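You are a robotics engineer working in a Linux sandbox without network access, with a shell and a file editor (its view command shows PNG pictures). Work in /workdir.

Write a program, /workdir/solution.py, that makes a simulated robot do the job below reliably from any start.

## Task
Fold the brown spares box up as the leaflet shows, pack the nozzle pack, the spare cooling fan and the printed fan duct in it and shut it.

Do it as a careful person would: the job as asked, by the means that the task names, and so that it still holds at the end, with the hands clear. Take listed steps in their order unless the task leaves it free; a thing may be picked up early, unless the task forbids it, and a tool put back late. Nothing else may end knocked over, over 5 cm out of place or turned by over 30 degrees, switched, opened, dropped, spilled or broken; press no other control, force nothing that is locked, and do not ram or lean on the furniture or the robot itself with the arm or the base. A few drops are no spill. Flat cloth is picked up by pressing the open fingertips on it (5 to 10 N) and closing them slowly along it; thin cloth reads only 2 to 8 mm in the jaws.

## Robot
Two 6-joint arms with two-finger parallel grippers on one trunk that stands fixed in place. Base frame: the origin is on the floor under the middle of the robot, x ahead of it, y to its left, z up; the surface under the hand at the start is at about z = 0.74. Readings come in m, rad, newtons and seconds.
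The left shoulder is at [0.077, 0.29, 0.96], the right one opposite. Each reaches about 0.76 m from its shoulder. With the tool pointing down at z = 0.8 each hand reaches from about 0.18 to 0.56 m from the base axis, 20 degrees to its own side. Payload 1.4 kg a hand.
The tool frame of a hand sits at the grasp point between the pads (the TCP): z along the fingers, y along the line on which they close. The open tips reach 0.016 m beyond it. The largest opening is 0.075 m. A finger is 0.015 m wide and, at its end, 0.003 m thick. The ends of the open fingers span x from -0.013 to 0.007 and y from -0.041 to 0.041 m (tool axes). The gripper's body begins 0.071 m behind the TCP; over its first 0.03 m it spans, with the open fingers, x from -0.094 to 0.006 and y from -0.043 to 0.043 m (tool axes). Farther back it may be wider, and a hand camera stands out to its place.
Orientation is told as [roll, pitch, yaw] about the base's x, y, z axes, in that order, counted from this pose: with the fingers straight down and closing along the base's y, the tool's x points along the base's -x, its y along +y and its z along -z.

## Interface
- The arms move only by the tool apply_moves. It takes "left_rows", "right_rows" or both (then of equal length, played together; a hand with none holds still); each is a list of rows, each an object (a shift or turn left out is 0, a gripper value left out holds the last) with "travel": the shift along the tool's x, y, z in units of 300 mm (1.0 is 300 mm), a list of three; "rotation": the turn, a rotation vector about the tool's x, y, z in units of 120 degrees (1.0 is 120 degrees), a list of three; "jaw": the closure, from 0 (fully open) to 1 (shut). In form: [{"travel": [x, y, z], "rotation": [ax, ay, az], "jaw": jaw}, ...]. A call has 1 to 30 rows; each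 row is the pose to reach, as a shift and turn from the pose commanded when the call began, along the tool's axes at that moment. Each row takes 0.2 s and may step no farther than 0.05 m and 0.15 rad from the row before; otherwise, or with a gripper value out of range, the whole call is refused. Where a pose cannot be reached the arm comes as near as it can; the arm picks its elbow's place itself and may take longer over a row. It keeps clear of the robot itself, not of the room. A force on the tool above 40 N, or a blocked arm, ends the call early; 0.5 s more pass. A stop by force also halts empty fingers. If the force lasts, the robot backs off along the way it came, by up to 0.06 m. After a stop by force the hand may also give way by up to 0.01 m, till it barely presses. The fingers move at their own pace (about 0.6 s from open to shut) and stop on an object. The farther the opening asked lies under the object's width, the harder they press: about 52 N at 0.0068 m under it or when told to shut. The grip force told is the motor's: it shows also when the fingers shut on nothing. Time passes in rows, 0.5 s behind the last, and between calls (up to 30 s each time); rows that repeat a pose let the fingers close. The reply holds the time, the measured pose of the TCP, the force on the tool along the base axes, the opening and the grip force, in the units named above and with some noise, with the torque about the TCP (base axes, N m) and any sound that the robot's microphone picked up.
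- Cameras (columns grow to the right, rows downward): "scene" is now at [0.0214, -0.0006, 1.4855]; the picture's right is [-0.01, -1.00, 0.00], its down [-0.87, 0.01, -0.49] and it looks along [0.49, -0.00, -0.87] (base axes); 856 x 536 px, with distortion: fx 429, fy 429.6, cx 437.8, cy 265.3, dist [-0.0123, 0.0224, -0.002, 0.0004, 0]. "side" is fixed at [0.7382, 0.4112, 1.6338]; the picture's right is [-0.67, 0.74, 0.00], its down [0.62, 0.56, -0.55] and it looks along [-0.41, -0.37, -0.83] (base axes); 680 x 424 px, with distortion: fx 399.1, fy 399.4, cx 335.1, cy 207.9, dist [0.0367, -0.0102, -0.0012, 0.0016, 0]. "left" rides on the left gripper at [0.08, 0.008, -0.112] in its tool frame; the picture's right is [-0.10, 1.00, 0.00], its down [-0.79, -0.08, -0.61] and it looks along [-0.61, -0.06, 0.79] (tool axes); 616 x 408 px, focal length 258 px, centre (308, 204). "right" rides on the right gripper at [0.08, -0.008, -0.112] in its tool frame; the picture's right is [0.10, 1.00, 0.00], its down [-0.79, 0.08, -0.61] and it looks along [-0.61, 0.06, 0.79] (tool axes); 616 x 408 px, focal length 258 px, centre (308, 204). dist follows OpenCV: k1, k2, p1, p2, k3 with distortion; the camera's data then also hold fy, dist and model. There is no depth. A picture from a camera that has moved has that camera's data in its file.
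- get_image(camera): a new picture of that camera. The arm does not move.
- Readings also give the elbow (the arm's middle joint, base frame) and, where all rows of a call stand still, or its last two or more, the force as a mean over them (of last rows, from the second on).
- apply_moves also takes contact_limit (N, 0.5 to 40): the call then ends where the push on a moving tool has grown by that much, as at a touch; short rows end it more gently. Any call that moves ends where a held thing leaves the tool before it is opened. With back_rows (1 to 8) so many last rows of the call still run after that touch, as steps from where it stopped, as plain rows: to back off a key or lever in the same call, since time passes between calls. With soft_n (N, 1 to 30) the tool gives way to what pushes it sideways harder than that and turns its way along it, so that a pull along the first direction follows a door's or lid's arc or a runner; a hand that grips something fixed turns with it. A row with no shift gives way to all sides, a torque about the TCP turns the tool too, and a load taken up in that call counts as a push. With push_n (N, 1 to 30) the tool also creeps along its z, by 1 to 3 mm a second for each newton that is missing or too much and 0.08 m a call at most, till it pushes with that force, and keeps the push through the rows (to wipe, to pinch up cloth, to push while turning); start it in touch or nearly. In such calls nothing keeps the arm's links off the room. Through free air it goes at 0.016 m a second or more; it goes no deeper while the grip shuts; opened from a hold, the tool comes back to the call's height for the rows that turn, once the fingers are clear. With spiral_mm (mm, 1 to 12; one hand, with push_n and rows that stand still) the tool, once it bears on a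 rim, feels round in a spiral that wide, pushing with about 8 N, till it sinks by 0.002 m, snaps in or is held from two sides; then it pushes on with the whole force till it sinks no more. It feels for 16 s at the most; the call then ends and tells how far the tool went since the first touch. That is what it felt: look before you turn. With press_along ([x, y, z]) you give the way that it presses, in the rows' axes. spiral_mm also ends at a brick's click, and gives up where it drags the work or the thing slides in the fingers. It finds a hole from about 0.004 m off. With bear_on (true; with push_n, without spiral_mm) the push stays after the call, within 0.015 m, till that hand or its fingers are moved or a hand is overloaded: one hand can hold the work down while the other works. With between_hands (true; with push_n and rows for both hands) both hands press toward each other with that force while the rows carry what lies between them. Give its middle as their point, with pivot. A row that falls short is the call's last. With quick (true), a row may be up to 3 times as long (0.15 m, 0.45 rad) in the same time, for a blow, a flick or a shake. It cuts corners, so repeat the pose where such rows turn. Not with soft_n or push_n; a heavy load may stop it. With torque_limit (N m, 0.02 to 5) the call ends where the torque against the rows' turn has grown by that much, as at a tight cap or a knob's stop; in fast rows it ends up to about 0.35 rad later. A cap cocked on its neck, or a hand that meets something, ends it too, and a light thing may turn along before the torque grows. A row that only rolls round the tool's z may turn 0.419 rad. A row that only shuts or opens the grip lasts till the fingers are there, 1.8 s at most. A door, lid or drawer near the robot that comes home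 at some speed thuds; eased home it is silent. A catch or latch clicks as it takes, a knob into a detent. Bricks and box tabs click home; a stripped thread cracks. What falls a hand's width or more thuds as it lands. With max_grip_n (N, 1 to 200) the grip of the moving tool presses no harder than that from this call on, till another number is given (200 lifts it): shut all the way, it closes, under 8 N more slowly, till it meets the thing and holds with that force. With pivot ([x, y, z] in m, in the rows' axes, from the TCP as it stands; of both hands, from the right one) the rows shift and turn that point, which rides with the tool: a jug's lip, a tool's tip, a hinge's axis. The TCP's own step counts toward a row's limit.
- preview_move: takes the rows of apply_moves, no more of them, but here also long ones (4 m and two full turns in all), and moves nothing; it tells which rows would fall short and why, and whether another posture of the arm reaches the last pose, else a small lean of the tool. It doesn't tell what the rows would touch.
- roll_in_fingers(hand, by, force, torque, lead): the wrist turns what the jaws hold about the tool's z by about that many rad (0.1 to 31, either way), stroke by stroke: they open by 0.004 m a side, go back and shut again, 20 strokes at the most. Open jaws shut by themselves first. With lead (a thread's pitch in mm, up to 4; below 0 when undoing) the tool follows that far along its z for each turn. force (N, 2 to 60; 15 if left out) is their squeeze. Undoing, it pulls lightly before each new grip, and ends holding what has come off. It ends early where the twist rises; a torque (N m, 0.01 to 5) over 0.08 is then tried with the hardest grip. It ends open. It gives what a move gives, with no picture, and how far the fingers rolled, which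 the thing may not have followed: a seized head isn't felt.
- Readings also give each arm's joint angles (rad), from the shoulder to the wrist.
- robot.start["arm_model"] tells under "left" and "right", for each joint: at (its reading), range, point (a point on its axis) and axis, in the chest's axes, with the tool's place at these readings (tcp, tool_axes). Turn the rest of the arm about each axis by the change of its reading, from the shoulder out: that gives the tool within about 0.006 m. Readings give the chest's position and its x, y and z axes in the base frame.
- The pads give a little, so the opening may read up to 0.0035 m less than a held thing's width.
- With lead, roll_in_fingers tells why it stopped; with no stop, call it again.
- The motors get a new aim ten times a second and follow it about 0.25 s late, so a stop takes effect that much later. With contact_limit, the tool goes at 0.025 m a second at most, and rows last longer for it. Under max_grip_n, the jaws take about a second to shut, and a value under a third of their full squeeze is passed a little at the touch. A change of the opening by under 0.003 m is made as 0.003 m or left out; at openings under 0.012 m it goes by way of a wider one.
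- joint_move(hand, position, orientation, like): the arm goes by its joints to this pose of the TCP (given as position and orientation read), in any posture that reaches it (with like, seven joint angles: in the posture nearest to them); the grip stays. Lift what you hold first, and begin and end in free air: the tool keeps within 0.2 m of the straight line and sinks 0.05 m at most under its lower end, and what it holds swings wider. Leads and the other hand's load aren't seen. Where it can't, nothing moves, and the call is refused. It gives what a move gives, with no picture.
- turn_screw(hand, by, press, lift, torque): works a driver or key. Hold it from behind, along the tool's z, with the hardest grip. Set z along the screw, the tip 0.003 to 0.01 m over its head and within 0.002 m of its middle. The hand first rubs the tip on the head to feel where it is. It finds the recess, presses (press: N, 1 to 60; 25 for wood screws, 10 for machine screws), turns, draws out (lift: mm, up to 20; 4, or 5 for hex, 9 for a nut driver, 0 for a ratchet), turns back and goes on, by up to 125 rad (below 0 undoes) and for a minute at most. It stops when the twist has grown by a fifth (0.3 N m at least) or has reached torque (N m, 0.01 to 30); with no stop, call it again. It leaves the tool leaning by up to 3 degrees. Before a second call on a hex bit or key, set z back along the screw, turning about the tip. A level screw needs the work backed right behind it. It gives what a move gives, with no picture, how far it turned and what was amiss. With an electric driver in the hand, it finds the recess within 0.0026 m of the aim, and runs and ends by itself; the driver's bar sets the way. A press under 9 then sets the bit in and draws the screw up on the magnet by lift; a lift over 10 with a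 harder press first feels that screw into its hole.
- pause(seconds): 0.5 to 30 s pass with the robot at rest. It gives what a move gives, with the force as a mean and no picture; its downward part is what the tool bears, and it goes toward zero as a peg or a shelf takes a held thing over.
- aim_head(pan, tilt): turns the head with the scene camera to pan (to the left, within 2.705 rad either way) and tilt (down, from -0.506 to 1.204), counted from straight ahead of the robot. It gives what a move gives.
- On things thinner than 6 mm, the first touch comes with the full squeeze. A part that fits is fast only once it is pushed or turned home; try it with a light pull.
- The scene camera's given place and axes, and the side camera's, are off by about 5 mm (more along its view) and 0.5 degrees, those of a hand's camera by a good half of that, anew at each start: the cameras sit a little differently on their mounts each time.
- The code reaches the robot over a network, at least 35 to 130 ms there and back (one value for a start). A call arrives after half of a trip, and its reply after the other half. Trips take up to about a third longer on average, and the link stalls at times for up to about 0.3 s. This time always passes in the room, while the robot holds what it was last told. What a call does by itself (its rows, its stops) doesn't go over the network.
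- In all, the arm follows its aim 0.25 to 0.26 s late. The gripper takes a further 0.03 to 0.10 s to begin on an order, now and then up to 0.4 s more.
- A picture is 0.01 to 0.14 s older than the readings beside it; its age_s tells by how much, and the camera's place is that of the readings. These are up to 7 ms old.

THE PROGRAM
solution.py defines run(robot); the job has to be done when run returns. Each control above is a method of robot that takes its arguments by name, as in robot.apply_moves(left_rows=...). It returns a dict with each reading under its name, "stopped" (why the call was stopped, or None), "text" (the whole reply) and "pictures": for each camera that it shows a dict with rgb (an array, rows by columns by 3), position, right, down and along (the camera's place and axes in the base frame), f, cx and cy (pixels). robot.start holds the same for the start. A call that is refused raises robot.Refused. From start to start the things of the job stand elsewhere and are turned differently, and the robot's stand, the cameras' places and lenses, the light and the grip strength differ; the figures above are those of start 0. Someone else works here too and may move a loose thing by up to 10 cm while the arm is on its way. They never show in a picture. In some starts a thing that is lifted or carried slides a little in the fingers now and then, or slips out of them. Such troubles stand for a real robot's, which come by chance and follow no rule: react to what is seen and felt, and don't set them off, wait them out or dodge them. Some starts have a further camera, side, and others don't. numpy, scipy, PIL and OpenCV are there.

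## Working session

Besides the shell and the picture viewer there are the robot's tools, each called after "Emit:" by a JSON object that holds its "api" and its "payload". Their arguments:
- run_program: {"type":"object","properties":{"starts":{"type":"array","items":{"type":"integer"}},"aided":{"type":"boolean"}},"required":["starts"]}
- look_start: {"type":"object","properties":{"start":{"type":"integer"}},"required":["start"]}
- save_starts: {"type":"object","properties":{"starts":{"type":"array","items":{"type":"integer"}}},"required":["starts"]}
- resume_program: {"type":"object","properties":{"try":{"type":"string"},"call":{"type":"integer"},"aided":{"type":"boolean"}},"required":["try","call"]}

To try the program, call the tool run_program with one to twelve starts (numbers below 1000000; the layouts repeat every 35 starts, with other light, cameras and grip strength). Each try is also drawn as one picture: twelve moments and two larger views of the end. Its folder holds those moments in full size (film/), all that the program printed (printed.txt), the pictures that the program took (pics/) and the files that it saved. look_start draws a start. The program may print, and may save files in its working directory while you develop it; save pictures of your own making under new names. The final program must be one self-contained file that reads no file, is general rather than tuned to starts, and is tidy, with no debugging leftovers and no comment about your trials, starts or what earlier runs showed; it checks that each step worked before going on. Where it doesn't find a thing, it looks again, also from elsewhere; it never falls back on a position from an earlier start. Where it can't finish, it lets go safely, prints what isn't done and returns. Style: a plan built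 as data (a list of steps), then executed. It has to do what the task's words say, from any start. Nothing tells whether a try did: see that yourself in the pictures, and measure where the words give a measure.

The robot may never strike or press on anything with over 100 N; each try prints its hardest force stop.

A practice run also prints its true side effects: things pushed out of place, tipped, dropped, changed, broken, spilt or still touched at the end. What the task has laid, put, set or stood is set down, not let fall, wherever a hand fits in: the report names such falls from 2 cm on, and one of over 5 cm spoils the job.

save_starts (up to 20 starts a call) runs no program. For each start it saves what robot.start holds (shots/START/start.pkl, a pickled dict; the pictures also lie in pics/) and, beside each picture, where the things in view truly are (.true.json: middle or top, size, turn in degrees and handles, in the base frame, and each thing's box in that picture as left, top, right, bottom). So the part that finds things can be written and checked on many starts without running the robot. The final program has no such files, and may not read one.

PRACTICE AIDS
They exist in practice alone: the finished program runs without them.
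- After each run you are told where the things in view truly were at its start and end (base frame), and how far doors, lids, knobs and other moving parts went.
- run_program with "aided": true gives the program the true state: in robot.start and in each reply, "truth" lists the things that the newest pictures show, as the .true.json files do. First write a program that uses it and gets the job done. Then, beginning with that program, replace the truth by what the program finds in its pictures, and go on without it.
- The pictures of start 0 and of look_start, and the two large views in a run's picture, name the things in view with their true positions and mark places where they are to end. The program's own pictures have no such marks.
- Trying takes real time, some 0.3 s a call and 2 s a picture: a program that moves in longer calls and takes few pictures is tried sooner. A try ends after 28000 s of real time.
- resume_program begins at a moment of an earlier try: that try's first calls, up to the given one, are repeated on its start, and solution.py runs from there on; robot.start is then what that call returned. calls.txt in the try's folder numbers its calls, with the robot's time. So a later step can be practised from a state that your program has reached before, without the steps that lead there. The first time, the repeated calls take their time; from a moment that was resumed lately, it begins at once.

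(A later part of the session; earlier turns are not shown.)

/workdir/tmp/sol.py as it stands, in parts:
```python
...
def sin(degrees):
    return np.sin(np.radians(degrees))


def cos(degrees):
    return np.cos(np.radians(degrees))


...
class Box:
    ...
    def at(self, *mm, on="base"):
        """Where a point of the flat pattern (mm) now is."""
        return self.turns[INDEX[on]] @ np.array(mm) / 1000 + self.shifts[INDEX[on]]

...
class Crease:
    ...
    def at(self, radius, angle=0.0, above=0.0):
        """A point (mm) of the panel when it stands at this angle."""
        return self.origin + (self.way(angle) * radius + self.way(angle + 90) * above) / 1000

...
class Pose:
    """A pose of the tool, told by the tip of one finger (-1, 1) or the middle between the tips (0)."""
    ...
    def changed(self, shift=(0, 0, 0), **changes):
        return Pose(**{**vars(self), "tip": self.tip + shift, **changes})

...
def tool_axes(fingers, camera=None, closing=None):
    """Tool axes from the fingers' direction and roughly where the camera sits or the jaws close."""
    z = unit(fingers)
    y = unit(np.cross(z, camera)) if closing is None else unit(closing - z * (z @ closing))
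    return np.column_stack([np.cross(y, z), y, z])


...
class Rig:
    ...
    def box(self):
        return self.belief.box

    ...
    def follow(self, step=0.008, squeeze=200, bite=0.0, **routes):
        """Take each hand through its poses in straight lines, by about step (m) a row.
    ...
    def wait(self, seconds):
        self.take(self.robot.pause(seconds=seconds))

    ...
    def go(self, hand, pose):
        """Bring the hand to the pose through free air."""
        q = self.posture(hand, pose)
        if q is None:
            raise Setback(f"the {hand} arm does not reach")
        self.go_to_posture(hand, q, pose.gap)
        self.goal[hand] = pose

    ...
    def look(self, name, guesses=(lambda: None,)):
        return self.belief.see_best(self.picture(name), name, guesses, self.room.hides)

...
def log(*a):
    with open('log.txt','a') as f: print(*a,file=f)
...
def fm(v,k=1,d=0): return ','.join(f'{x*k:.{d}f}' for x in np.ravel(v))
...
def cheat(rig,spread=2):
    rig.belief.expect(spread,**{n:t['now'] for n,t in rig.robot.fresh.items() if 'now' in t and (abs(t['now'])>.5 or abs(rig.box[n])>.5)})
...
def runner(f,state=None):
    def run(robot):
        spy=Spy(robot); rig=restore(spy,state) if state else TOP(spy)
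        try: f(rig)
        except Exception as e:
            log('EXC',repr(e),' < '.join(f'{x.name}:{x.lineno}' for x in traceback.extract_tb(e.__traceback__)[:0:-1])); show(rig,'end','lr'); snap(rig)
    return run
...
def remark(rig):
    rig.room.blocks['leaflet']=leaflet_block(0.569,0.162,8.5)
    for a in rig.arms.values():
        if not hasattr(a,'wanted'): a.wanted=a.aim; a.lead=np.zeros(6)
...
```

```bash
cd /workdir && cat src/60_fold.py exp/_dev.py exp/e7.py; cat build.sh v.sh
```

```text
# ---------------------------------------------------------------- folding

SETTING = 10          # seconds for which a crease is held bent


def rest_angle(peak):
    """Where a crease springs back to after it was held at this angle."""
    return max(0.0, 0.61 * peak - 2.3)


def peak_for(rest):
    return (rest + 2.3) / 0.61


def pinch_course(length, start, inset, most_lean, peak):
    """Panel angle, lean of the hand and gap (degrees, mm) while a panel is pinched up.

    One fingertip presses on the card inset mm inside the crease. The other finger takes the panel's edge, and
    the hand leans over so that the edge need not slide on it until the panel is steep enough to do so.
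    """
    def edge(angle):
        return np.array([inset + length * cos(angle) + 1.4 * sin(angle), length * sin(angle) - 1.4 * cos(angle) - 1.4])

    course, height = [], max(edge(start)[1], 0)
    for angle in np.arange(start, peak + 2, 2.0):
        corner = edge(angle)
        lean = np.degrees(np.arctan2(corner[1], corner[0]) - np.arcsin(min(1, height / norm(corner))))
        if lean > most_lean and angle - most_lean < 42:
            break
        lean = min(max([lean, min(angle - 55, 30)] + [row[1] for row in course[-1:]]), most_lean)
        closing = np.array([cos(lean), sin(lean)])
        if corner @ closing < 4:
            break
        across = (inset * sin(angle) + 1.4 + 1.4 * cos(angle)) / sin(angle - lean) if angle > 90 + lean else np.inf
        course.append((angle, lean, across if angle > 90 + lean else corner @ closing))
    return course


def held(box, name, spot, heading, flip, gap=0.0):
    """The hand with a panel between its pads: tips at spot, fingers toward heading (mm and degrees, lying flat)."""
    axes = box.turns[INDEX[name]]
    R = tool_axes(axes @ (cos(heading), sin(heading), 0), closing=flip * axes[:, 2])
    return Pose(box.at(*spot, 0, on=name) + 0.006 * R[:, 0], R, gap)


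class Folder(Rig):
    """Folds single creases."""

    def plan_pinch(self, hand, name, length, start, insets, peak, places, leans):
        """The way of pinching that gets the panel farthest: inset, place along the crease, finger, pitch, lean."""
        ways, touching = [], moved_by(name)
        for inset, along, inner, pitch in product(insets, places, (1, -1), (0, -15, -30)):
            crease = Crease(self.box, name, along)
            for lean in leans:
                course = pinch_course(length, start, inset, lean, peak)
                rows = course[:-1:8] + course[-1:]
                ease = self.ease(hand, [self.pinch_pose(crease, inset, inner, pitch, row) for row in rows], touching)
                if ease:
                    score = min(course[-1][0], peak) + 40 * min(ease, 0.3) - abs(pitch) / 5 - abs(along) / 20
                    ways.append((score - abs(inset - insets[0]) / 3, inset, along, inner, pitch, lean))
                    break
        if not ways:
            raise Setback(f"the {hand} arm does not reach the {name}")
        return max(ways)[1:]

    @staticmethod
    def pinch_pose(crease, inset, inner, pitch, row, press=0.0, share=0.0):
        _, lean, gap = row
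        force = -press * crease.up
        return Pose(crease.at(-inset, 0, 1.4), crease.astride(90 + lean, inner, pitch), min(gap / 1000, OPEN), inner,
                    force, np.cross(crease.way(lean) * share * gap / 1000, force))

    def pinch(self, hand, name, length, peak, insets, places=(0,), steepest=60):
        """One stroke that bends a panel up from card that lies on the table; returns the angle reached."""
        start = max(0.0, self.box[name])
        leans = [lean for lean in (60, 50, 45, 40, 35, 30, 25, 20) if lean <= min(steepest, 45 if start < 9 else 60)]
        inset, along, inner, pitch, lean = self.plan_pinch(hand, name, length, start, insets, peak, places, leans)
        course = pinch_course(length, start, inset, lean, peak)
        log('  pinch',name,f'start {start:.0f} inset {inset:.0f}',along,inner,pitch,lean,np.round(course[-1]))

        def pose(row, *load):
            return self.pinch_pose(crease, inset, inner, pitch, row, *load)

        def extent(box):
            corners = np.vstack([box.corners(n) for n in moved_by(name) if abs(AXIS[INDEX[n]] @ AXIS[INDEX[name]]) > 0.5])
            return ((corners - crease.origin) @ np.column_stack([crease.out, crease.up])).max(0) * 1000

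        crease = Crease(self.box, name, along)
        width, height = extent(self.box)
        wide = (*course[0][:2], max(course[0][2], inset + width) + 12)
        aside = crease.out * max(0, wide[2] - 75) / 1000
        over = crease.up * (height + 22) / 1000 + aside
        self.go(hand, pose(wide).changed(over))
        self.look(hand)
        crease = Crease(self.box, name, along)
        flat = 0.2 * (start < 9)
        self.follow(0.005, **{hand: [pose(wide).changed(over), pose(wide).changed(0.005 * crease.up + aside),
                                     pose(wide).changed(0.003 * crease.up), pose(wide).changed(-0.001 * crease.up),
                                     pose(wide, 22, 1.5 * flat)]})
        self.follow(0.002, 10, 0.006, **{hand: [pose(course[0], 22, flat)] * 3})
        trace('bite',self,hand)
        rest, lean = rest_angle(course[-1][0]), course[-1][1]
        width, height = extent(self.box.folded(**{name: rest}))
        loose = (rest, 0.4 * lean, min(74, inset + max(width, 0) + 14))
        away = pose(loose).changed(crease.up * (max(height, length) + 15) / 1000)
        try:
            self.follow(0.006, 10, 0.005, **{hand: [pose(row, 22) for row in course[2:-1:3] + course[-1:]]})
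            trace('bent',self,hand)
            self.wait(SETTING)
            self.follow(**{hand: [pose((0, lean, course[-1][2] + 6), 15), pose(loose, 12), pose(loose), away]})
        except Slipped:
            self.follow(**{hand: [self.goal[hand].by(inner).changed(0.004 * crease.up, gap=OPEN), away.changed(0.01 * Z, gap=OPEN)]})
        trace('off',self,hand)
        self.belief.loosen(0.006, 2)
        return course[-1][0]

    def raise_panel(self, hand, name, length, rest, inside=(3, 45), beyond=10, **options):
        for _ in range(6):
            start = max(0.0, self.box[name])
            inset = inside[0] if start < 9 else np.clip(63 - length * cos(start), *inside)
            insets = [inset] + [inset - less for less in (8, 16) if inset - less > inside[0]]
            peak = self.pinch(hand, name, length, peak_for(rest) + beyond, insets, **options)
            if self.gauge(hand, name, start, max(start, rest_angle(peak - 0.8 * beyond))) > rest - 6:
                return
        raise Setback(f"the {name} does not stay up")

    def plan_bend(self, hand, name, spots, headings, start, peak):
        """The grip on a panel's faces that turns it farthest, its angles and the arm's postures."""
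        ways = []
        for spot, heading, flip in product(spots, headings, (1, -1)):
            for first in (start, start + 12, start + 24):
                angles = np.linspace(first, peak, int((peak - first) / 8) + 2)
                poses = [held(self.box.folded(**{name: a}), name, spot, heading, flip, CARD) for a in angles]
                postures, margins = self.rehearse(hand, poses, moved_by(name))
                if postures:
                    score = angles[len(postures) - 1] + 20 * min(margins[-1], 0.3) - (first - start) / 4
                    ways.append((score - abs(heading - headings[0]) / 5, -len(ways), (spot, heading, flip),
                                 angles[:len(postures)], postures))
                    break
        if not ways:
            raise Setback(f"the {hand} arm does not reach the {name}")
        return max(ways)[2:]

    def bend(self, hand, name, spots, headings, peak, bearing=None, **meanwhile):
        """Grip a panel by its faces and turn it about its crease; returns the angle reached.

        The hand leans on the table through the card at the point bearing (mm, box frame), so that the box stays.
        """
        grip, angles, postures = self.plan_bend(hand, name, spots, headings, self.box[name], peak)
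        log('  bend',name,fm(np.hstack(grip)),np.round(angles[[0,-1]]))

        def pose(angle, gap=0.0, back=0.0, **others):
            there = held(self.box.folded(**{name: angle}, **others), name, *grip, gap)
            return there.changed(-back * there.R[:, 2])

        def leaning(angle):
            there, force = pose(angle, **meanwhile), -Z * np.interp(angle, (0, 120), (4, 10)) * (bearing is not None)
            return there.changed(force=force, torque=np.cross(self.box.at(*bearing or Z) - there.tip, force))

        wide = 0.024 + (angles[0] - self.box[name]) / 900
        self.go(hand, pose(angles[0], wide, 0.035))
        self.look(hand)
        self.follow(0.005, **{hand: [pose(angles[0], wide, 0.03), pose(angles[0], wide)]})
        self.follow(0.004, **{hand: [pose(angles[0])] * 3})
        trace('grip',self,hand)
        for part in np.array_split(angles,4):
            self.follow(**{hand: [leaning(angle) for angle in part]})
            trace('bent',self,hand)
        self.wait(SETTING)
        rest = max(rest_angle(angles[-1]), angles[0])
        self.follow(**{hand: [leaning(angle) for angle in np.linspace(angles[-1], rest, 6)] + [pose(rest, **meanwhile)]})
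        trace('back',self,hand)
        self.follow(**{hand: [pose(rest, 0.024, **meanwhile)] * 3 + [pose(rest, 0.024, 0.035, **meanwhile)]})
        trace('off',self,hand)
        self.belief.loosen(0.008, 3)
        return angles[-1]

    def fold_ear(self, hand, name, rest):
        side = "side" + name[-1]
        sx, sy = np.sign(PIVOT[INDEX[name], :2])
        headings = [90 + 90 * sx + pitch for pitch in (0, 15, -15, 30, -30)]
        for _ in range(3):
            start = self.box[name]
            peak = self.bend(hand, name, [(sx * 117, sy * 106)], headings, peak_for(rest), (sx * 80, sy * 40, 0),
                             **{side: 88})
            self.belief.expect(2, **{side: self.box[side]})
            if self.gauge(hand, name, start, max(start, rest_angle(peak))) > rest - 7:
                return
        raise Setback(f"the {name} does not stay in")

    def pin(self, hand, spots, push=15):
        """Hold the box down with shut fingertips on one of these spots (mm) of flat card."""
        def pose(spot, yaw, lean, pitch):
            return Pose(self.box.at(*spot, 1.4), self.box.R @ about(X, -lean) @ about(Z, yaw) @ about(Y, pitch) @ DOWN, 0.0)

        ways = list(product(spots, (0, 180, 45, -45, 135, -135), (15, 0), (0, -15, -30)))
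        way = max(ways, key=lambda w: min(self.ease(hand, [pose(*w)], ()), 0.3) + w[3] / 200 + w[2] / 400)
        log('  pin',way,self.ease(hand, [pose(*way)], ()))
        there = pose(*way)
        self.go(hand, there.changed(0.03 * Z))
        self.follow(0.005, **{hand: [there.changed(-0.002 * Z), there.changed(force=-push * Z)]})

    def unpin(self, hand):
        there = self.goal[hand].changed(force=(0, 0, 0))
        self.follow(0.005, **{hand: [there, there.changed(0.04 * Z)]})

    def staple(self, hand):
        """Push the front wall upright with one finger, roll its inner wall down with the other and squeeze them."""
        wall, inner = self.box["front"], self.box["inner"]

        def poses(finger, lean, pitch):
            crease, out = Crease(self.box, "front", -15), []
            for w in (wall - 10, wall, 65, 77, 89):
                tilt, over = np.interp(w, (53, 89), (38, 28)), np.interp(w, (53, 89), (0.008, 0.012))
                R, tip = crease.astride(90 - tilt, finger, pitch), crease.at(55.6, w, -1.4) - over * crease.way(max(w, 90 - tilt))
                out.append(Pose(tip, R, 0.034, -finger))
            for t, i, reach, tilt, gap, inward, down in ((0, 112, 29, 28, 0.035, 2, 2), (0, 128, 33, (28 + lean) / 2, 0.034, 1, 5),
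                                                         (20, 132, 36, lean, 0.023, 0, 7)):
                tip = self.box.folded(front=89, top=t, inner=i).at(-15, -124.7 - reach, -1.4, on="inner")
                R = crease.astride(90 - tilt, finger, pitch)
                out.append(Pose(tip, R, gap, finger, self.box.R @ (0, inward, -down)))
            out.append(Pose(crease.at(18, 90, 3), R, 0.008, force=-4 * Z))
            return [out[0].changed(0.06 * Z)] + out

        way = max(product((1, -1), (0, 10, 20), (-45, -35)),
                  key=lambda w: min(self.ease(hand, poses(*w)), 0.3) - w[1] / 100)
        log('  staple',way,self.ease(hand, poses(*way)))
        self.go(hand, poses(*way)[0].changed(gap=0.05))
        self.look(hand)
        stroke = poses(*way)
        self.follow(**{hand: stroke[:2]})
        for pose in stroke[2:-4]:
            self.insist(hand, pose, 4, 0.003)
            trace('wall '+fm(self.box.R.T@self.goal[hand].force,1,1),self,hand)
        self.follow(0.002, **{hand: stroke[-4:-2]})
        trace('tuck',self,hand)
        self.wait(1)
        self.follow(0.002, **{hand: stroke[-2:]})
        trace('close',self,hand)
        self.follow(0.003, bite=0.009, **{hand: [stroke[-1]] * 3})
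        self.wait(3)
        trace('squeeze',self,hand)
        self.unpin(OTHER[hand])
        loose = stroke[-1].changed(-0.004 * Z, gap=0.014, force=(0, 0, 0))
        self.follow(0.002, **{hand: [self.here(hand).changed(gap=0.014), loose]})
        trace('loose',self,hand)
        mark(self,'loose')

    def press_ridge(self, hand):
        """Press the top of the roll down with the slanted edge of the shut fingers."""
        other = self.other_balls(hand)

        def pose(along, heading, lean):
            toward = self.box.R @ (cos(heading), sin(heading), 0)
            R = tool_axes(-Z * cos(lean) - toward * sin(lean), camera=-toward)
            return Pose(self.box.at(along, -63.5, 54) , R, 0.0)

        def worth(way):
            postures, margins = self.rehearse(hand, [pose(*way)], ("front", "top", "inner", "fearL", "fearR"))
            if not postures:
                return -1
            room = self.room.clearance(hand, postures[0], 0.0, other=other)
            return min(margins[0], 0.3) + 10 * min(room, 0.03)

        way = max(product((70, 55), range(50, 131, 20), (22,)), key=worth)
        log('  press',way,worth(way))
        there = pose(*way)
        back = there.changed(0.025 * Z + 0.04 * self.box.R[:, 1])
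        self.go(hand, back)
        self.look(hand)
        there = pose(*way)
        self.follow(0.004, **{hand: [there.changed(0.012 * Z), there.changed(-0.002 * Z)]})
        trace('touch',self,'lr')
        for push in (12, 22, 28):
            self.follow(0.003, **{hand: there.changed(-0.003 * Z, force=-push * Z)})
            trace('press %d' % push,self,'lr')
        self.wait(5)
        trace('held',self,'lr')
        mark(self,'pressed')
        self.follow(0.002, 15, 0.009, **{OTHER[hand]: self.goal[OTHER[hand]].changed(gap=0.009)})
        trace('squeezed',self,'lr')
        self.wait(5)
        trace('held',self,'lr')
        self.follow(0.003, **{hand: there.changed(-0.003 * Z, force=-33 * Z)})
        self.wait(5)
        trace('held 33',self,'lr')
        self.follow(0.003, **{hand: [there, there.changed(0.012 * Z), back]})
        trace('off',self,'lr')


# ================================================================ DEV HARNESS
import os, pickle, time, traceback
TRUTH={'left side':'sideL','right side':'sideR','left front ear':'fearL','right front ear':'fearR','left back ear':'bearL','right back ear':'bearR','front wall':'front','wall top':'top','inner wall':'inner','back wall':'back','lid':'lid','left lid wing':'wingL','right lid wing':'wingR','lid flap':'flap','':'box','nozzle pack':'pack','spare cooling fan':'fan','printed fan duct':'duct'}
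def log(*a):
    with open('log.txt','a') as f: print(*a,file=f)
SHOWN={}
def fm(v,k=1,d=0): return ','.join(f'{x*k:.{d}f}' for x in np.ravel(v))
class Spy:
    def __init__(s,robot):
        s.r=robot; s.start=robot.start; s.Refused=robot.Refused; s.n=0; s.truth={}; s.fresh={}; s.note(robot.start); s.t=0; s.hook=None
    def note(s,r):
        s.t=r.get('t',0) or getattr(s,'t',0); s.reply=r
        if 'truth' in r:
            s.fresh={}
            for t in r['truth']:
                n=TRUTH.get(t['name'].replace('brown spares box','').strip())
                if n: s.truth[n]=s.fresh[n]=t
        return r
    def __getattr__(s,name):
        def call(**k):
            s.n+=1; r=s.note(getattr(s.r,name)(**k))
            ex=[l for l in r.get('text','').split('\n') if l and not l.startswith(('left_','right_','t:','chest','head','left joints','right joints'))]
            if ex and name!='get_image': log('    >>',s.n,' '.join(ex)[:200])
            return r
        return call
def plain(rig):
    B=rig.belief
    return dict(n=rig.robot.n,box=(B.box.p,B.box.R,B.box.angles),scene=B.scene,P=B.P,seen=B.seen_at,blocks=rig.room.blocks,truth=rig.robot.truth,
        arms={h:dict(vars(a)) for h,a in rig.arms.items()},goal={h:dict(vars(g)) for h,g in rig.goal.items()},extra=getattr(rig,'extra',{}))
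def mark(rig,name):
    pickle.dump(plain(rig),open(f'mark_{name}.pkl','wb')); log(f'== mark {name} call {rig.robot.n} t={rig.robot.t:.0f}')
def restore(robot,path):
    import glob
    run,name=path.split(':'); d=pickle.load(open(glob.glob(f'/workdir/runs/{run}_*')[0]+f'/mark_{name}.pkl','rb'))
    rig=TOP.__new__(TOP); rig.robot=robot; robot.n=d['n']; robot.truth={**d['truth'],**robot.truth}; rig.arms={}; rig.goal={}
    for h in HANDS:
        a=Arm.__new__(Arm); a.adrift=False; vars(a).update(d['arms'][h]); rig.arms[h]=a
        rig.goal[h]=Pose(**{k:v for k,v in d['goal'][h].items() if k!='point'})
    B=rig.belief=Belief(rig.arms); B.box=Box(*d['box']); B.scene=d['scene']; B.P=d['P']; B.seen_at=d['seen']
    rig.room=Room(rig.arms); rig.room.blocks=d['blocks']; rig.extra=d['extra']
    return rig
def show(rig,tag='',hands=''):
    s=rig.robot; b=rig.box; o=f'{s.n:3d} {tag}'
    for h in hands:
        h={'l':'left','r':'right'}[h]; a=rig.arms[h]; g=rig.goal[h]; me=rig.here(h).by(g.finger)
        o+=f" {h[0]}:{fm(b.R.T@(me.tip-b.p),1e3)} e {fm(b.R.T@(me.tip-g.tip),1e3)} dR {fm(np.degrees(b.R.T@rotvec(me.R@g.R.T)))} F {fm(b.R.T@a.force)} g{a.gap*1e3:.0f}/{a.grip:.0f} |"
    t=s.fresh.get('box')
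    if t: o+=f" box {fm(b.R.T@(np.array(t['centre'])-b.p),1e3)} y{t['yaw']-b.yaw:.0f} t{t['tilt']}"
    ch=[(n,t['now']) for n,t in s.fresh.items() if 'now' in t and abs(t['now']-SHOWN.get(n,0))>1.5]; SHOWN.update(ch)
    log(o,' '.join(f"{n}={v:.0f}" for n,v in ch))
def beliefs(rig):
    log('    belief',' '.join(f"{n}={rig.box[n]:.0f}±{rig.belief.spread(n):.0f}" for n in NAMES[1:] if abs(rig.box[n])>.7 or rig.belief.spread(n)>1))
def cheat(rig,spread=2):
    rig.belief.expect(spread,**{n:t['now'] for n,t in rig.robot.fresh.items() if 'now' in t and (abs(t['now'])>.5 or abs(rig.box[n])>.5)})
def overlay(rig,name,edges,ok):
    im=edges.camera.image.astype(np.uint8)[...,::-1].copy()
    for (u,v),k in zip(edges.uv,ok): cv2.circle(im,(int(u*8),int(v*8)),6,(0,255,0) if k else (0,0,255),-1,cv2.LINE_AA,3)
    os.makedirs('ov',exist_ok=True); cv2.imwrite(f'ov/{rig.robot.n:03d}_{name}.png',im)
def peek(rig,name):
    if name in HANDS: a=rig.box.R.T@(rig.here(name).tip-rig.box.p)
    e,ok=rig.look(name); overlay(rig,name,e,ok)
    d=fm(rig.box.R.T@(rig.here(name).tip-rig.box.p)-a,1e3,1) if name in HANDS else ''
    log(f'    look {rig.robot.n} {name} {ok.sum()}/{len(ok)} {d}')
def snap(rig,name='scene'): rig.robot.get_image(camera=name)
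def runner(f,state=None):
    def run(robot):
        spy=Spy(robot); rig=restore(spy,state) if state else TOP(spy)
        try: f(rig)
        except Exception as e:
            log('EXC',repr(e),' < '.join(f'{x.name}:{x.lineno}' for x in traceback.extract_tb(e.__traceback__)[:0:-1])); show(rig,'end','lr'); snap(rig)
    return run
def dev_start(rig):
    """truth-aided start: place the box, calibrate both hands"""
    t=rig.robot.truth['box']; rig.belief.place(*t['centre'][:2],t['yaw'],0.002,0.6)
    rig.room.blocks['leaflet']=(np.array([t['centre'][0]+0.28,t['centre'][1]+.05,TABLE+.13]),np.eye(3),np.array([.08,.22,.135]))
    for h in HANDS: rig.belief.see_fingers(Camera(rig.robot.start['pictures'][h]),h)
def park(rig,h):
    a=rig.arms[h]; s=1 if h=='left' else -1
    rig.go(h,Pose([0.30,s*0.48,0.98],tool_axes(-Z,camera=np.array([-1,-s*.6,0]))))
def calibrate(rig,h,views):
    for (x,y,z),yaw,tilt in views:
        R=rig.box.R@about(Z,yaw)@about(X,tilt[0])@about(Y,tilt[1])@tool_axes(-Z,camera=-X)
        try: rig.go(h,Pose(rig.box.at(x,y,z),R))
        except Setback as e: log('   skip',e); continue
        peek(rig,h)
def remark(rig):
    rig.room.blocks['leaflet']=leaflet_block(0.569,0.162,8.5)
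    for a in rig.arms.values():
        if not hasattr(a,'wanted'): a.wanted=a.aim; a.lead=np.zeros(6)
def trace(tag,rig,hands=''):
    show(rig,tag,hands if hands=="lr" else hands[:1])
_look=Rig.look
def _peek(rig,name,*g):
    if name in HANDS: a=rig.box.R.T@(rig.here(name).tip-rig.box.p)
    e,ok=_look(rig,name,*g); overlay(rig,name,e,ok)
    d=fm(rig.box.R.T@(rig.here(name).tip-rig.box.p)-a,1e3,1) if name in HANDS else ''
    T=rig.robot.fresh
    log(f'    look {rig.robot.n} {name} {ok.sum()}/{len(ok)} {d}',' '.join(f"{n}={rig.box[n]:.0f}/{T[n]['now']:.0f}" for n in NAMES[1:] if n in T and abs(rig.box[n]-T[n]['now'])>3.5))
    return e,ok
Rig.look=_peek
def peek(rig,name): return rig.look(name)
_wait=Rig.wait
def _w(rig,t):
    _wait(rig,t)
    if getattr(rig,'check_aim',0):
        for h,a in rig.arms.items():
            p,R,pts,ax=a.chain(a.q); J=a.jacobian(p,pts,ax); w=np.r_[a.force,rig.robot.reply[h+'_ft_torque']]
            log('   aim',h,fm(a.aim-a.q,1e3),'est',fm(-J.T@w/SERVO,1e3),'tip err',fm((J@(a.aim-a.q+J.T@w/SERVO))[:3],1e3,1))
Rig.wait=_w
TOP=Folder
def fine(rig,tag):
    T=rig.robot.truth; a=rig.arms
    log(rig.robot.n,tag,' '.join(f"{n}={T[n]['now']:.1f}" for n in ('front','top','inner','sideL','fearL')),f"gap {a['right'].gap*1e3:.1f}/{a['right'].grip:.0f} F {fm(a['left'].force)}")
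def main(rig):
    remark(rig); cheat(rig); h='left'
    toward = rig.box.R @ (cos(70), sin(70), 0); R = tool_axes(-Z * cos(22) - toward * sin(22), camera=-toward)
    P=lambda:Pose(rig.box.at(65,-63,54),R,0.0)
    back = P().changed(0.025 * Z + 0.04 * rig.box.R[:, 1]); rig.go(h, back); rig.look(h); there=P()
    rig.follow(0.004, left=[there.changed(0.012 * Z), there.changed(-0.002 * Z)])
    for push in (22,28,33):
        rig.follow(0.003, left=there.changed(-0.003 * Z, force=-push * Z)); rig.wait(3); fine(rig,f'press {push}')
    for g in (3,5,8,12):
        rig.follow(0.002, g, 0.009, right=[rig.goal['right'].changed(gap=0.009)]*5); fine(rig,f'grip {g}'); rig.wait(3); fine(rig,'')
    rig.follow(0.003, left=there.changed(-0.003 * Z, force=-36 * Z)); rig.wait(3); fine(rig,f'press 36')
    rig.follow(0.002, right=[rig.goal['right'].changed(gap=0.013)]*5); fine(rig,f'open'); rig.wait(3); fine(rig,'')
    rig.follow(0.003, left=[there, there.changed(0.012 * Z), back]); fine(rig,'off')
    free = rig.goal['right'].changed(gap=0.03,force=(0,0,0),torque=(0,0,0))
    rig.follow(0.004, right=[free,free,free]); fine(rig,'open'); rig.follow(right=free.changed(0.07 * Z)); trace('off',rig,'right'); cheat(rig); rig.look('right'); mark(rig,'roll')
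run=runner(main,'046:loose')
#!/bin/bash
# build.sh [exp file]: solution.py = src/* (+ dev harness + experiment)
cd /workdir; if [ -n "$1" ]; then cat $(ls src/*.py | grep -v 99_) exp/_dev.py "$1" > solution.py; else cat src/*.py > solution.py; fi
python3 -m py_compile solution.py
#!/bin/bash
# v.sh [cols] [scale] [dir]: log + montage of the newest run
d=$(/workdir/last.sh); echo $d; cat $d/log.txt; tail -3 $d/printed.txt
f=$(ls $d/${3:-pics}/*.png 2>/dev/null | grep -v /000_); [ -n "$f" ] && python3 /workdir/dev/mont.py $f -c ${1:-3} -s ${2:-0.8} --crop 180 130 560 400
```

```bash
cd /workdir && cat src/30_vision.py src/40_belief.py
```

```text
# ---------------------------------------------------------------- pictures

class Camera:
    def __init__(self, picture):
        self.p = np.array(picture["position"], float)
        self.R = squared_up([picture["right"], picture["down"], picture["along"]])
        self.told = self.p, self.R
        self.f = np.array([picture["f"], picture.get("fy", picture["f"])])
        self.centre = np.array([picture["cx"], picture["cy"]]) - 0.5
        self.dist = np.array(picture.get("dist", np.zeros(5)), float)
        self.image = cv2.GaussianBlur(np.asarray(picture["rgb"], np.float32), (0, 0), 0.6)
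        self.size = np.array(self.image.shape[1::-1])

    def project(self, points):
        local = (points - self.p) @ self.R
        depth = np.maximum(local[..., 2], 1e-3)
        x, y = local[..., 0] / depth, local[..., 1] / depth
        k1, k2, p1, p2, k3 = self.dist
        r2 = np.minimum(x * x + y * y, 3)
        swell = 1 + k1 * r2 + k2 * r2 ** 2 + k3 * r2 ** 3
        return np.stack([x * swell + 2 * p1 * x * y + p2 * (r2 + 2 * x * x),
                         y * swell + p1 * (r2 + 2 * y * y) + 2 * p2 * x * y], -1) * self.f + self.centre

    def sees(self, points, border=4):
        uv = self.project(points)
        ahead = (points - self.p) @ self.R[:, 2] > np.maximum(0.03, 0.45 * norm(points - self.p))
        return ahead & (uv > border).all(-1) & (uv < self.size - 1 - border).all(-1)

    def rays(self, uv):
        matrix = np.array([[self.f[0], 0, self.centre[0]], [0, self.f[1], self.centre[1]], [0, 0, 1]])
        flat = cv2.undistortPoints(np.array(uv, float).reshape(-1, 1, 2), matrix, self.dist).reshape(-1, 2)
        return np.c_[flat, np.ones(len(flat))] @ self.R.T

    def colours(self, uv):
        uv = uv.astype(np.float32)
        return cv2.remap(self.image, uv[..., 0], uv[..., 1], cv2.INTER_LINEAR, borderMode=cv2.BORDER_REPLICATE)

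    def across(self, points, along, out):
        """For edge points: pixel, outward normal in the picture, and pixels outward per metre moved."""
        uv = self.project(points)
        tangent = self.project(points + along * 0.001) - uv
        normal = unit(np.stack([tangent[:, 1], -tangent[:, 0]], 1))
        scale = ((self.project(points + out * 0.001) - uv) * normal).sum(1)[:, None] * 1000
        return uv, normal * np.sign(scale), out * abs(scale)

    def profiles(self, uv, normal, reach):
        steps = np.arange(-reach, reach + 1.0)
        return steps, self.colours(uv[:, None] + normal[:, None] * steps[:, None])


def warmth(rgb):
    """About 0.26 on card, 0 on grey things and below that on the mat, in light and shade alike."""
    return (2 * rgb[..., 0] - rgb[..., 1] - rgb[..., 2]) / (rgb.sum(-1) + 20)


def best_peaks(steps, slope, score, radius, least):
    """Offset of the best peak of slope in each profile; nan where there is none."""
    peak = np.pad((slope[:, 1:-1] >= slope[:, :-2]) & (slope[:, 1:-1] > slope[:, 2:]), ((0, 0), (1, 1)))
    score = score * peak * (abs(steps) <= radius[:, None])
    k = (score * np.exp(-0.5 * (steps / radius[:, None]) ** 2)).argmax(1).clip(1, len(steps) - 2)
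    i = np.arange(len(k))
    before, top, after = slope[i, k - 1], slope[i, k], slope[i, k + 1]
    fine = np.clip(0.5 * (before - after) / np.minimum(before - 2 * top + after, -1e-6), -1, 1)
    return np.where(score[i, k] > least, steps[k] + fine, np.nan)


class Edges:
    """The box's edges that a camera should see."""

    def __init__(self, camera, box, hidden=None):
        turns, shifts = box.turns[EDGE_PANEL], box.shifts[EDGE_PANEL]
        eye = np.einsum("nij,ni->nj", turns, camera.p - shifts)
        face = np.sign(eye[:, 2]) * np.where(((eye - EDGE_POINT) * EDGE_NORMAL).sum(1) > 0, -1, 1)
        points = np.einsum("nij,nj->ni", turns, EDGE_POINT + face[:, None] * Z * CARD / 2) + shifts
        normals = np.einsum("nij,nj->ni", turns, EDGE_NORMAL)
        along = np.cross(turns[:, :, 2], normals)
        out = np.cross(unit(points - camera.p), along)
        k = np.flatnonzero(camera.sees(points) & (norm(out) > 0.3))
        if hidden is not None:
            k = k[~hidden(camera.p, points[k])]
        points, along, out, distance = points[k], along[k], unit(out[k]), norm(points[k] - camera.p)
        outward = 0.004 * normals[k] + face[k, None] * turns[k, :, 2] * CARD / 2
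        out *= np.sign((outward * out).sum(1))[:, None]
        pixel = out * (distance / camera.f[0])[:, None]
        _, near = box.cast(camera.p, points - 1.5 * pixel, EDGE_PANEL[k])
        behind, beyond = box.cast(camera.p, points + 3 * pixel)
        level = abs((box.turns[behind, :, 2] * turns[k, :, 2]).sum(1)) > 0.9
        keep = (np.minimum(near, beyond) > 1 - 0.003 / distance) & ~(level & (abs(beyond - 1) * distance < 0.012))
        self.camera, self.panel, self.on_card = camera, EDGE_PANEL[k[keep]], behind[keep] >= 0
        self.points = points[keep]
        self.uv, self.normal, self.pull = camera.across(points[keep], along[keep], out[keep])

    def strengths(self, reach):
        steps, rgb = self.camera.profiles(self.uv, self.normal, reach + 4)
        light, warm = rgb.sum(-1), warmth(rgb)
        inside, outside = (warm[:, :-6] + warm[:, 1:-5]) / 2, (warm[:, 6:] + warm[:, 5:-1]) / 2
        tint = 2 * rgb[..., 0] - rgb[..., 1] - rgb[..., 2]
        fade, shade = tint[:, 2:-4] - tint[:, 4:-2], abs(light[:, 2:-4] - light[:, 4:-2])
        finger = (light[:, 6:] < 0.45 * light[:, :-6]) & (outside > -0.05)
        card = (inside > 0.13) & (inside < 0.42)
        against_room = np.where(card & (outside < 0.09) & ~finger, fade / (light[:, :-6] + 60), 0)
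        against_card = np.where(card & (outside > 0.13), shade / (light[:, :-6] + light[:, 6:] + 60), 0)
        on_card = self.on_card[:, None]
        return steps[3:-3], np.where(on_card, shade, fade), np.where(on_card, against_card, against_room)

    def offsets(self, radius):
        """How many pixels farther out each edge is found; nan where it is not."""
        return best_peaks(*self.strengths(int(radius.max())), radius, 0.025)


FINGER_LINE = np.array([(7, 6.6, -8), (7, 2.7, 15), (6.6, 0, 15.7), (-5, 0, 16), (-14, 0, 6)]) / 1000


def finger_edges(gap):
    """Points and directions along the outline of both fingertips, in the tool frame."""
    points, along = [], []
    for side in (-1, 1):
        line = (FINGER_LINE + Y * gap / 2) * [1, side, 1]
        for j, (a, b) in enumerate(zip(line, line[1:])):
            for share in [0.5] * 4 if j == 1 else np.linspace(0.2, 0.85, 5):
                points.append(a + (b - a) * share)
                along.append(unit(b - a) * side)
    return np.array(points), np.array(along)


# ---------------------------------------------------------------- what is known of box, arms and cameras

def layout():
    sizes = [("box", 6), ("creases", len(NAMES)), ("scene", 6)]
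    sizes += [((hand, name), 6) for hand in HANDS for name in ERRORS]
    ends = np.cumsum([size for _, size in sizes])
    return {key: slice(end - size, end) for (key, size), end in zip(sizes, ends)}, ends[-1]


SLOT, STATES = layout()


class Belief:
    """A Kalman filter over the box's pose and creases and the errors of arms and cameras."""

    def __init__(self, arms):
        self.arms = arms
        self.box = Box([0.4, 0, TABLE + CARD / 2], np.eye(3), np.zeros(len(NAMES)))
        self.scene = np.zeros(6)
        self.P = np.eye(STATES) * 1e-12
        self.doubt(SLOT["scene"], [0.005, 0.005, 0.007, 0.009, 0.009, 0.009])
        for hand in HANDS:
            for name, spread in ERRORS.items():
                self.doubt(SLOT[hand, name], spread)
        self.seen_at = {hand: arms[hand].q.copy() for hand in HANDS}

    def doubt(self, slot, spread):
        """Forget these states but for the given spread."""
        self.P[slot, :] = self.P[:, slot] = 0
        self.P[slot, slot] = np.diag(np.square(spread) + 1e-12)

    def place(self, x, y, yaw, shift=0.008, twist=2.0):
        """The box lies on the table about here."""
        self.box = Box([x, y, TABLE + CARD / 2], about(Z, yaw), self.box.angles)
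        self.doubt(SLOT["box"], [shift, shift, 0.0003, 0.002, 0.002, np.radians(twist)])

    def loosen(self, shift, twist):
        """The box may have slid this far (m, degrees)."""
        self.P[SLOT["box"], SLOT["box"]] += np.diag([shift, shift, 0, 0, 0, np.radians(twist)]) ** 2

    def expect(self, spread, **degrees):
        self.box = self.box.folded(**degrees)
        for name in degrees:
            i = SLOT["creases"].start + INDEX[name]
            self.doubt(slice(i, i + 1), [np.radians(spread)])

    def spread(self, name):
        i = SLOT["creases"].start + INDEX[name]
        return np.degrees(np.sqrt(self.P[i, i]))

    def snapshot(self):
        return self.box, self.scene, {hand: dict(arm.errors) for hand, arm in self.arms.items()}

    def shift_from(self, snapshot, dx):
        box, scene, errors = snapshot
        move = dx[SLOT["box"]]
        self.box = Box(box.p + move[:3], turn(move[3:]) @ box.R, box.angles + dx[SLOT["creases"]])
        self.scene = scene + dx[SLOT["scene"]]
        for hand, arm in self.arms.items():
            arm.errors = {name: errors[hand][name] + dx[SLOT[hand, name]] for name in ERRORS}

    def fade_play(self, hand):
        """What a picture told of an arm's play holds only near that posture."""
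        arm, slot = self.arms[hand], SLOT[hand, "play"]
        kept = 0.9 * np.exp(-norm(arm.q - self.seen_at[hand]) / 0.3)
        self.P[slot, :] *= kept
        self.P[:, slot] *= kept
        self.P[slot, slot] += np.diag(ERRORS["play"] ** 2) * (1 - kept ** 2)
        arm.errors["play"] = arm.errors["play"] * kept
        self.seen_at[hand] = arm.q.copy()

    def set_camera(self, camera, name):
        """Put the camera where it truly is; return how it moves with each state."""
        J = np.zeros((6, STATES))
        if name not in HANDS:
            camera.p, camera.R = camera.told[0] + self.scene[:3], turn(self.scene[3:]) @ camera.told[1]
            J[:, SLOT["scene"]] = np.eye(6)
            return J
        arm = self.arms[name]
        p, R, points, axes = arm.true_chain(arm.q, arm.aim)
        mount = arm.errors["mount"]
        camera.p, camera.R = p + R @ (arm.eye + mount[:3]), R @ turn(mount[3:]) @ arm.eye_axes
        joints = arm.jacobian(camera.p, points, axes)
        J[:, SLOT[name, "zero"]] = J[:, SLOT[name, "play"]] = joints
        J[:, SLOT[name, "flex"]] = joints * arm.load(arm.q, arm.aim)
        J[:, SLOT[name, "mount"]] = np.kron(np.eye(2), R)
        J[:, SLOT[name, "foot"]] = np.block([[np.eye(3), -skew(camera.p - points[0])], [np.zeros((3, 3)), np.eye(3)]])
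        return J

    def box_rows(self, edges, camera_moves):
        """Pixels that each edge point moves outward per unit of each state."""
        box, pull, points = self.box, edges.pull, edges.points
        H = -np.c_[pull, np.cross(points - edges.camera.p, pull)] @ camera_moves
        H[:, SLOT["box"]] += np.c_[pull, np.cross(points - box.p, pull)]
        for i in range(1, len(NAMES)):
            pivot, axis = box.turns[i] @ PIVOT[i] + box.shifts[i], box.turns[i] @ AXIS[i]
            H[:, SLOT["creases"].start + i] = np.cross(points - pivot, pull) @ axis * CARRIES[i, edges.panel]
        return H

    def refine(self, measure, radii):
        """Fit the states to what measure(radius, P) finds, searching ever more narrowly."""
        start, dx, P = self.snapshot(), np.zeros(STATES), self.P
        prior = np.linalg.inv(self.P)
        for radius in radii:
            H, offsets, noise, searched = measure(radius, self.P)
            found = np.isfinite(offsets)
            H, offsets, noise, step = H[found], offsets[found], noise[found], np.zeros(STATES)
            for _ in range(5):
                weight = 1 / (1 + ((offsets - H @ step) / np.maximum(0.7, searched[found] / 4)) ** 2) / noise ** 2
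                P = np.linalg.inv(H.T * weight @ H + prior)
                step = P @ (H.T * weight @ offsets - prior @ dx)
            dx = dx + step
            self.shift_from(start, dx)
        self.P = (P + P.T) / 2

    def see_box(self, camera, name, hidden=None):
        """Take in a picture; return the box's edges and which of them are where they should be."""
        def measure(radius, P):
            camera_moves = self.set_camera(camera, name)
            edges = Edges(camera, self.box, hidden)
            if len(edges.uv) == 0:
                return np.zeros((0, STATES)), np.zeros(0), np.zeros(0), np.zeros(0)
            H = self.box_rows(edges, camera_moves)
            searched = np.clip(2.5 * np.sqrt((H @ P * H).sum(1)), 3, radius)
            return H, edges.offsets(searched), np.where(edges.on_card, 2.0, 1.0), searched

        self.refine(measure, (40, 28, 20, 14, 9, 6, 4, 3, 3) if name in HANDS else (12, 9, 6, 4, 3, 3))
        self.set_camera(camera, name)
        edges = Edges(camera, self.box, hidden)
        return edges, abs(edges.offsets(np.full(len(edges.uv), 3))) < 1.5 if len(edges.uv) else np.zeros(0, bool)

    def see_best(self, camera, name, guesses, hidden):
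        """Take in a picture under that one of several guesses which it bears out best."""
        start, P, results = self.snapshot(), self.P, []
        for guess in guesses:
            self.shift_from(start, np.zeros(STATES))
            self.P = P.copy()
            guess()
            edges, fits = self.see_box(camera, name, hidden)
            results.append((fits.sum() - 0.5 * (~fits).sum(), self.snapshot(), self.P, edges, fits))
        _, best, self.P, edges, fits = max(results, key=lambda result: result[0])
        self.shift_from(best, np.zeros(STATES))
        return edges, fits

    def see_fingers(self, camera, hand):
        """The open fingertips show how the hand's camera sits on its mount."""
        arm = self.arms[hand]
        tips, along = finger_edges(arm.gap)

        def measure(radius, _):
            self.set_camera(camera, hand)
            p, R = arm.pose()
            points = tips @ R.T + p
            uv, normal, pull = camera.across(points, along @ R.T, unit(np.cross(points - camera.p, along @ R.T)))
            steps, rgb = camera.profiles(uv, normal, radius + 2)
            light, searched = rgb.sum(-1), np.full(len(uv), radius)
            slope = light[:, 2:] - light[:, :-2]
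            H = np.zeros((len(uv), STATES))
            H[:, SLOT[hand, "mount"]] = -np.c_[pull @ R, np.cross(points - camera.p, pull) @ R]
            offsets = best_peaks(steps[1:-1], slope, slope / (light[:, :-2] + 60), searched, 0.2)
            return H, offsets, np.full(len(uv), 0.8), searched

        self.refine(measure, (14, 9, 5, 3, 3))
```

View /workdir/start0/pics/000_scene.png

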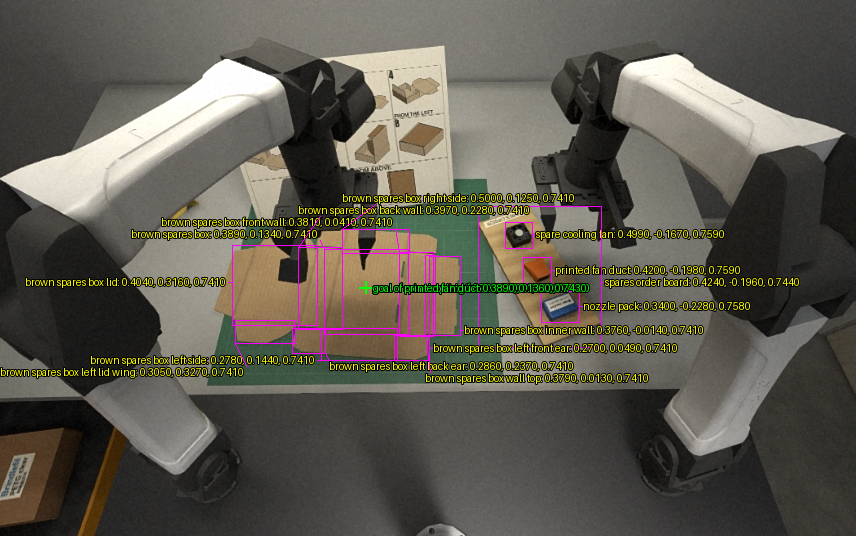

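```bash
cd /workdir && cat > exp/e7.py <<'EOF'
def fine(rig,tag):
    T=rig.robot.truth; a=rig.arms
    log(rig.robot.n,tag,' '.join(f"{n}={T[n]['now']:.1f}" for n in ('front','top','inner','sideL','sideR')),f"tot {T['top']['now']+T['inner']['now']:.1f} gap {a['right'].gap*1e3:.1f}/{a['right'].grip:.0f} F {fm(a['left'].force)}")
def main(rig):
    remark(rig); cheat(rig); h='left'
    toward = rig.box.R @ (cos(70), sin(70), 0); R = tool_axes(-Z * cos(22) - toward * sin(22), camera=-toward)
    P=lambda:Pose(rig.box.at(65,-63,54),R,0.0)
    back = P().changed(0.025 * Z + 0.04 * rig.box.R[:, 1]); rig.go(h, back); rig.look(h); there=P()
    def gap(g,n=200):
        rig.follow(0.002, n, right=[rig.goal['right'].changed(gap=g/1000)]*5); rig.wait(1); fine(rig,f'gap {g}')
    def press(p):
        rig.follow(0.003, left=there.changed(-0.003 * Z, force=-p * Z)); rig.wait(2); fine(rig,f'press {p}')
    rig.follow(0.004, left=[there.changed(0.012 * Z), there.changed(-0.002 * Z)])
    press(20); gap(10.3); press(25); press(30); press(34)
    gap(14); gap(9.5); gap(13); gap(9); gap(12.2); gap(8); gap(11.2)
    rig.follow(0.003, left=[there, there.changed(0.012 * Z), back]); fine(rig,'off')
    free = rig.goal['right'].changed(gap=0.03,force=(0,0,0),torque=(0,0,0))
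    rig.follow(0.004, right=[free,free,free]); fine(rig,'open')
run=runner(main,'046:loose')
EOF
./build.sh exp/e7.py
```

```text
(no output)
```

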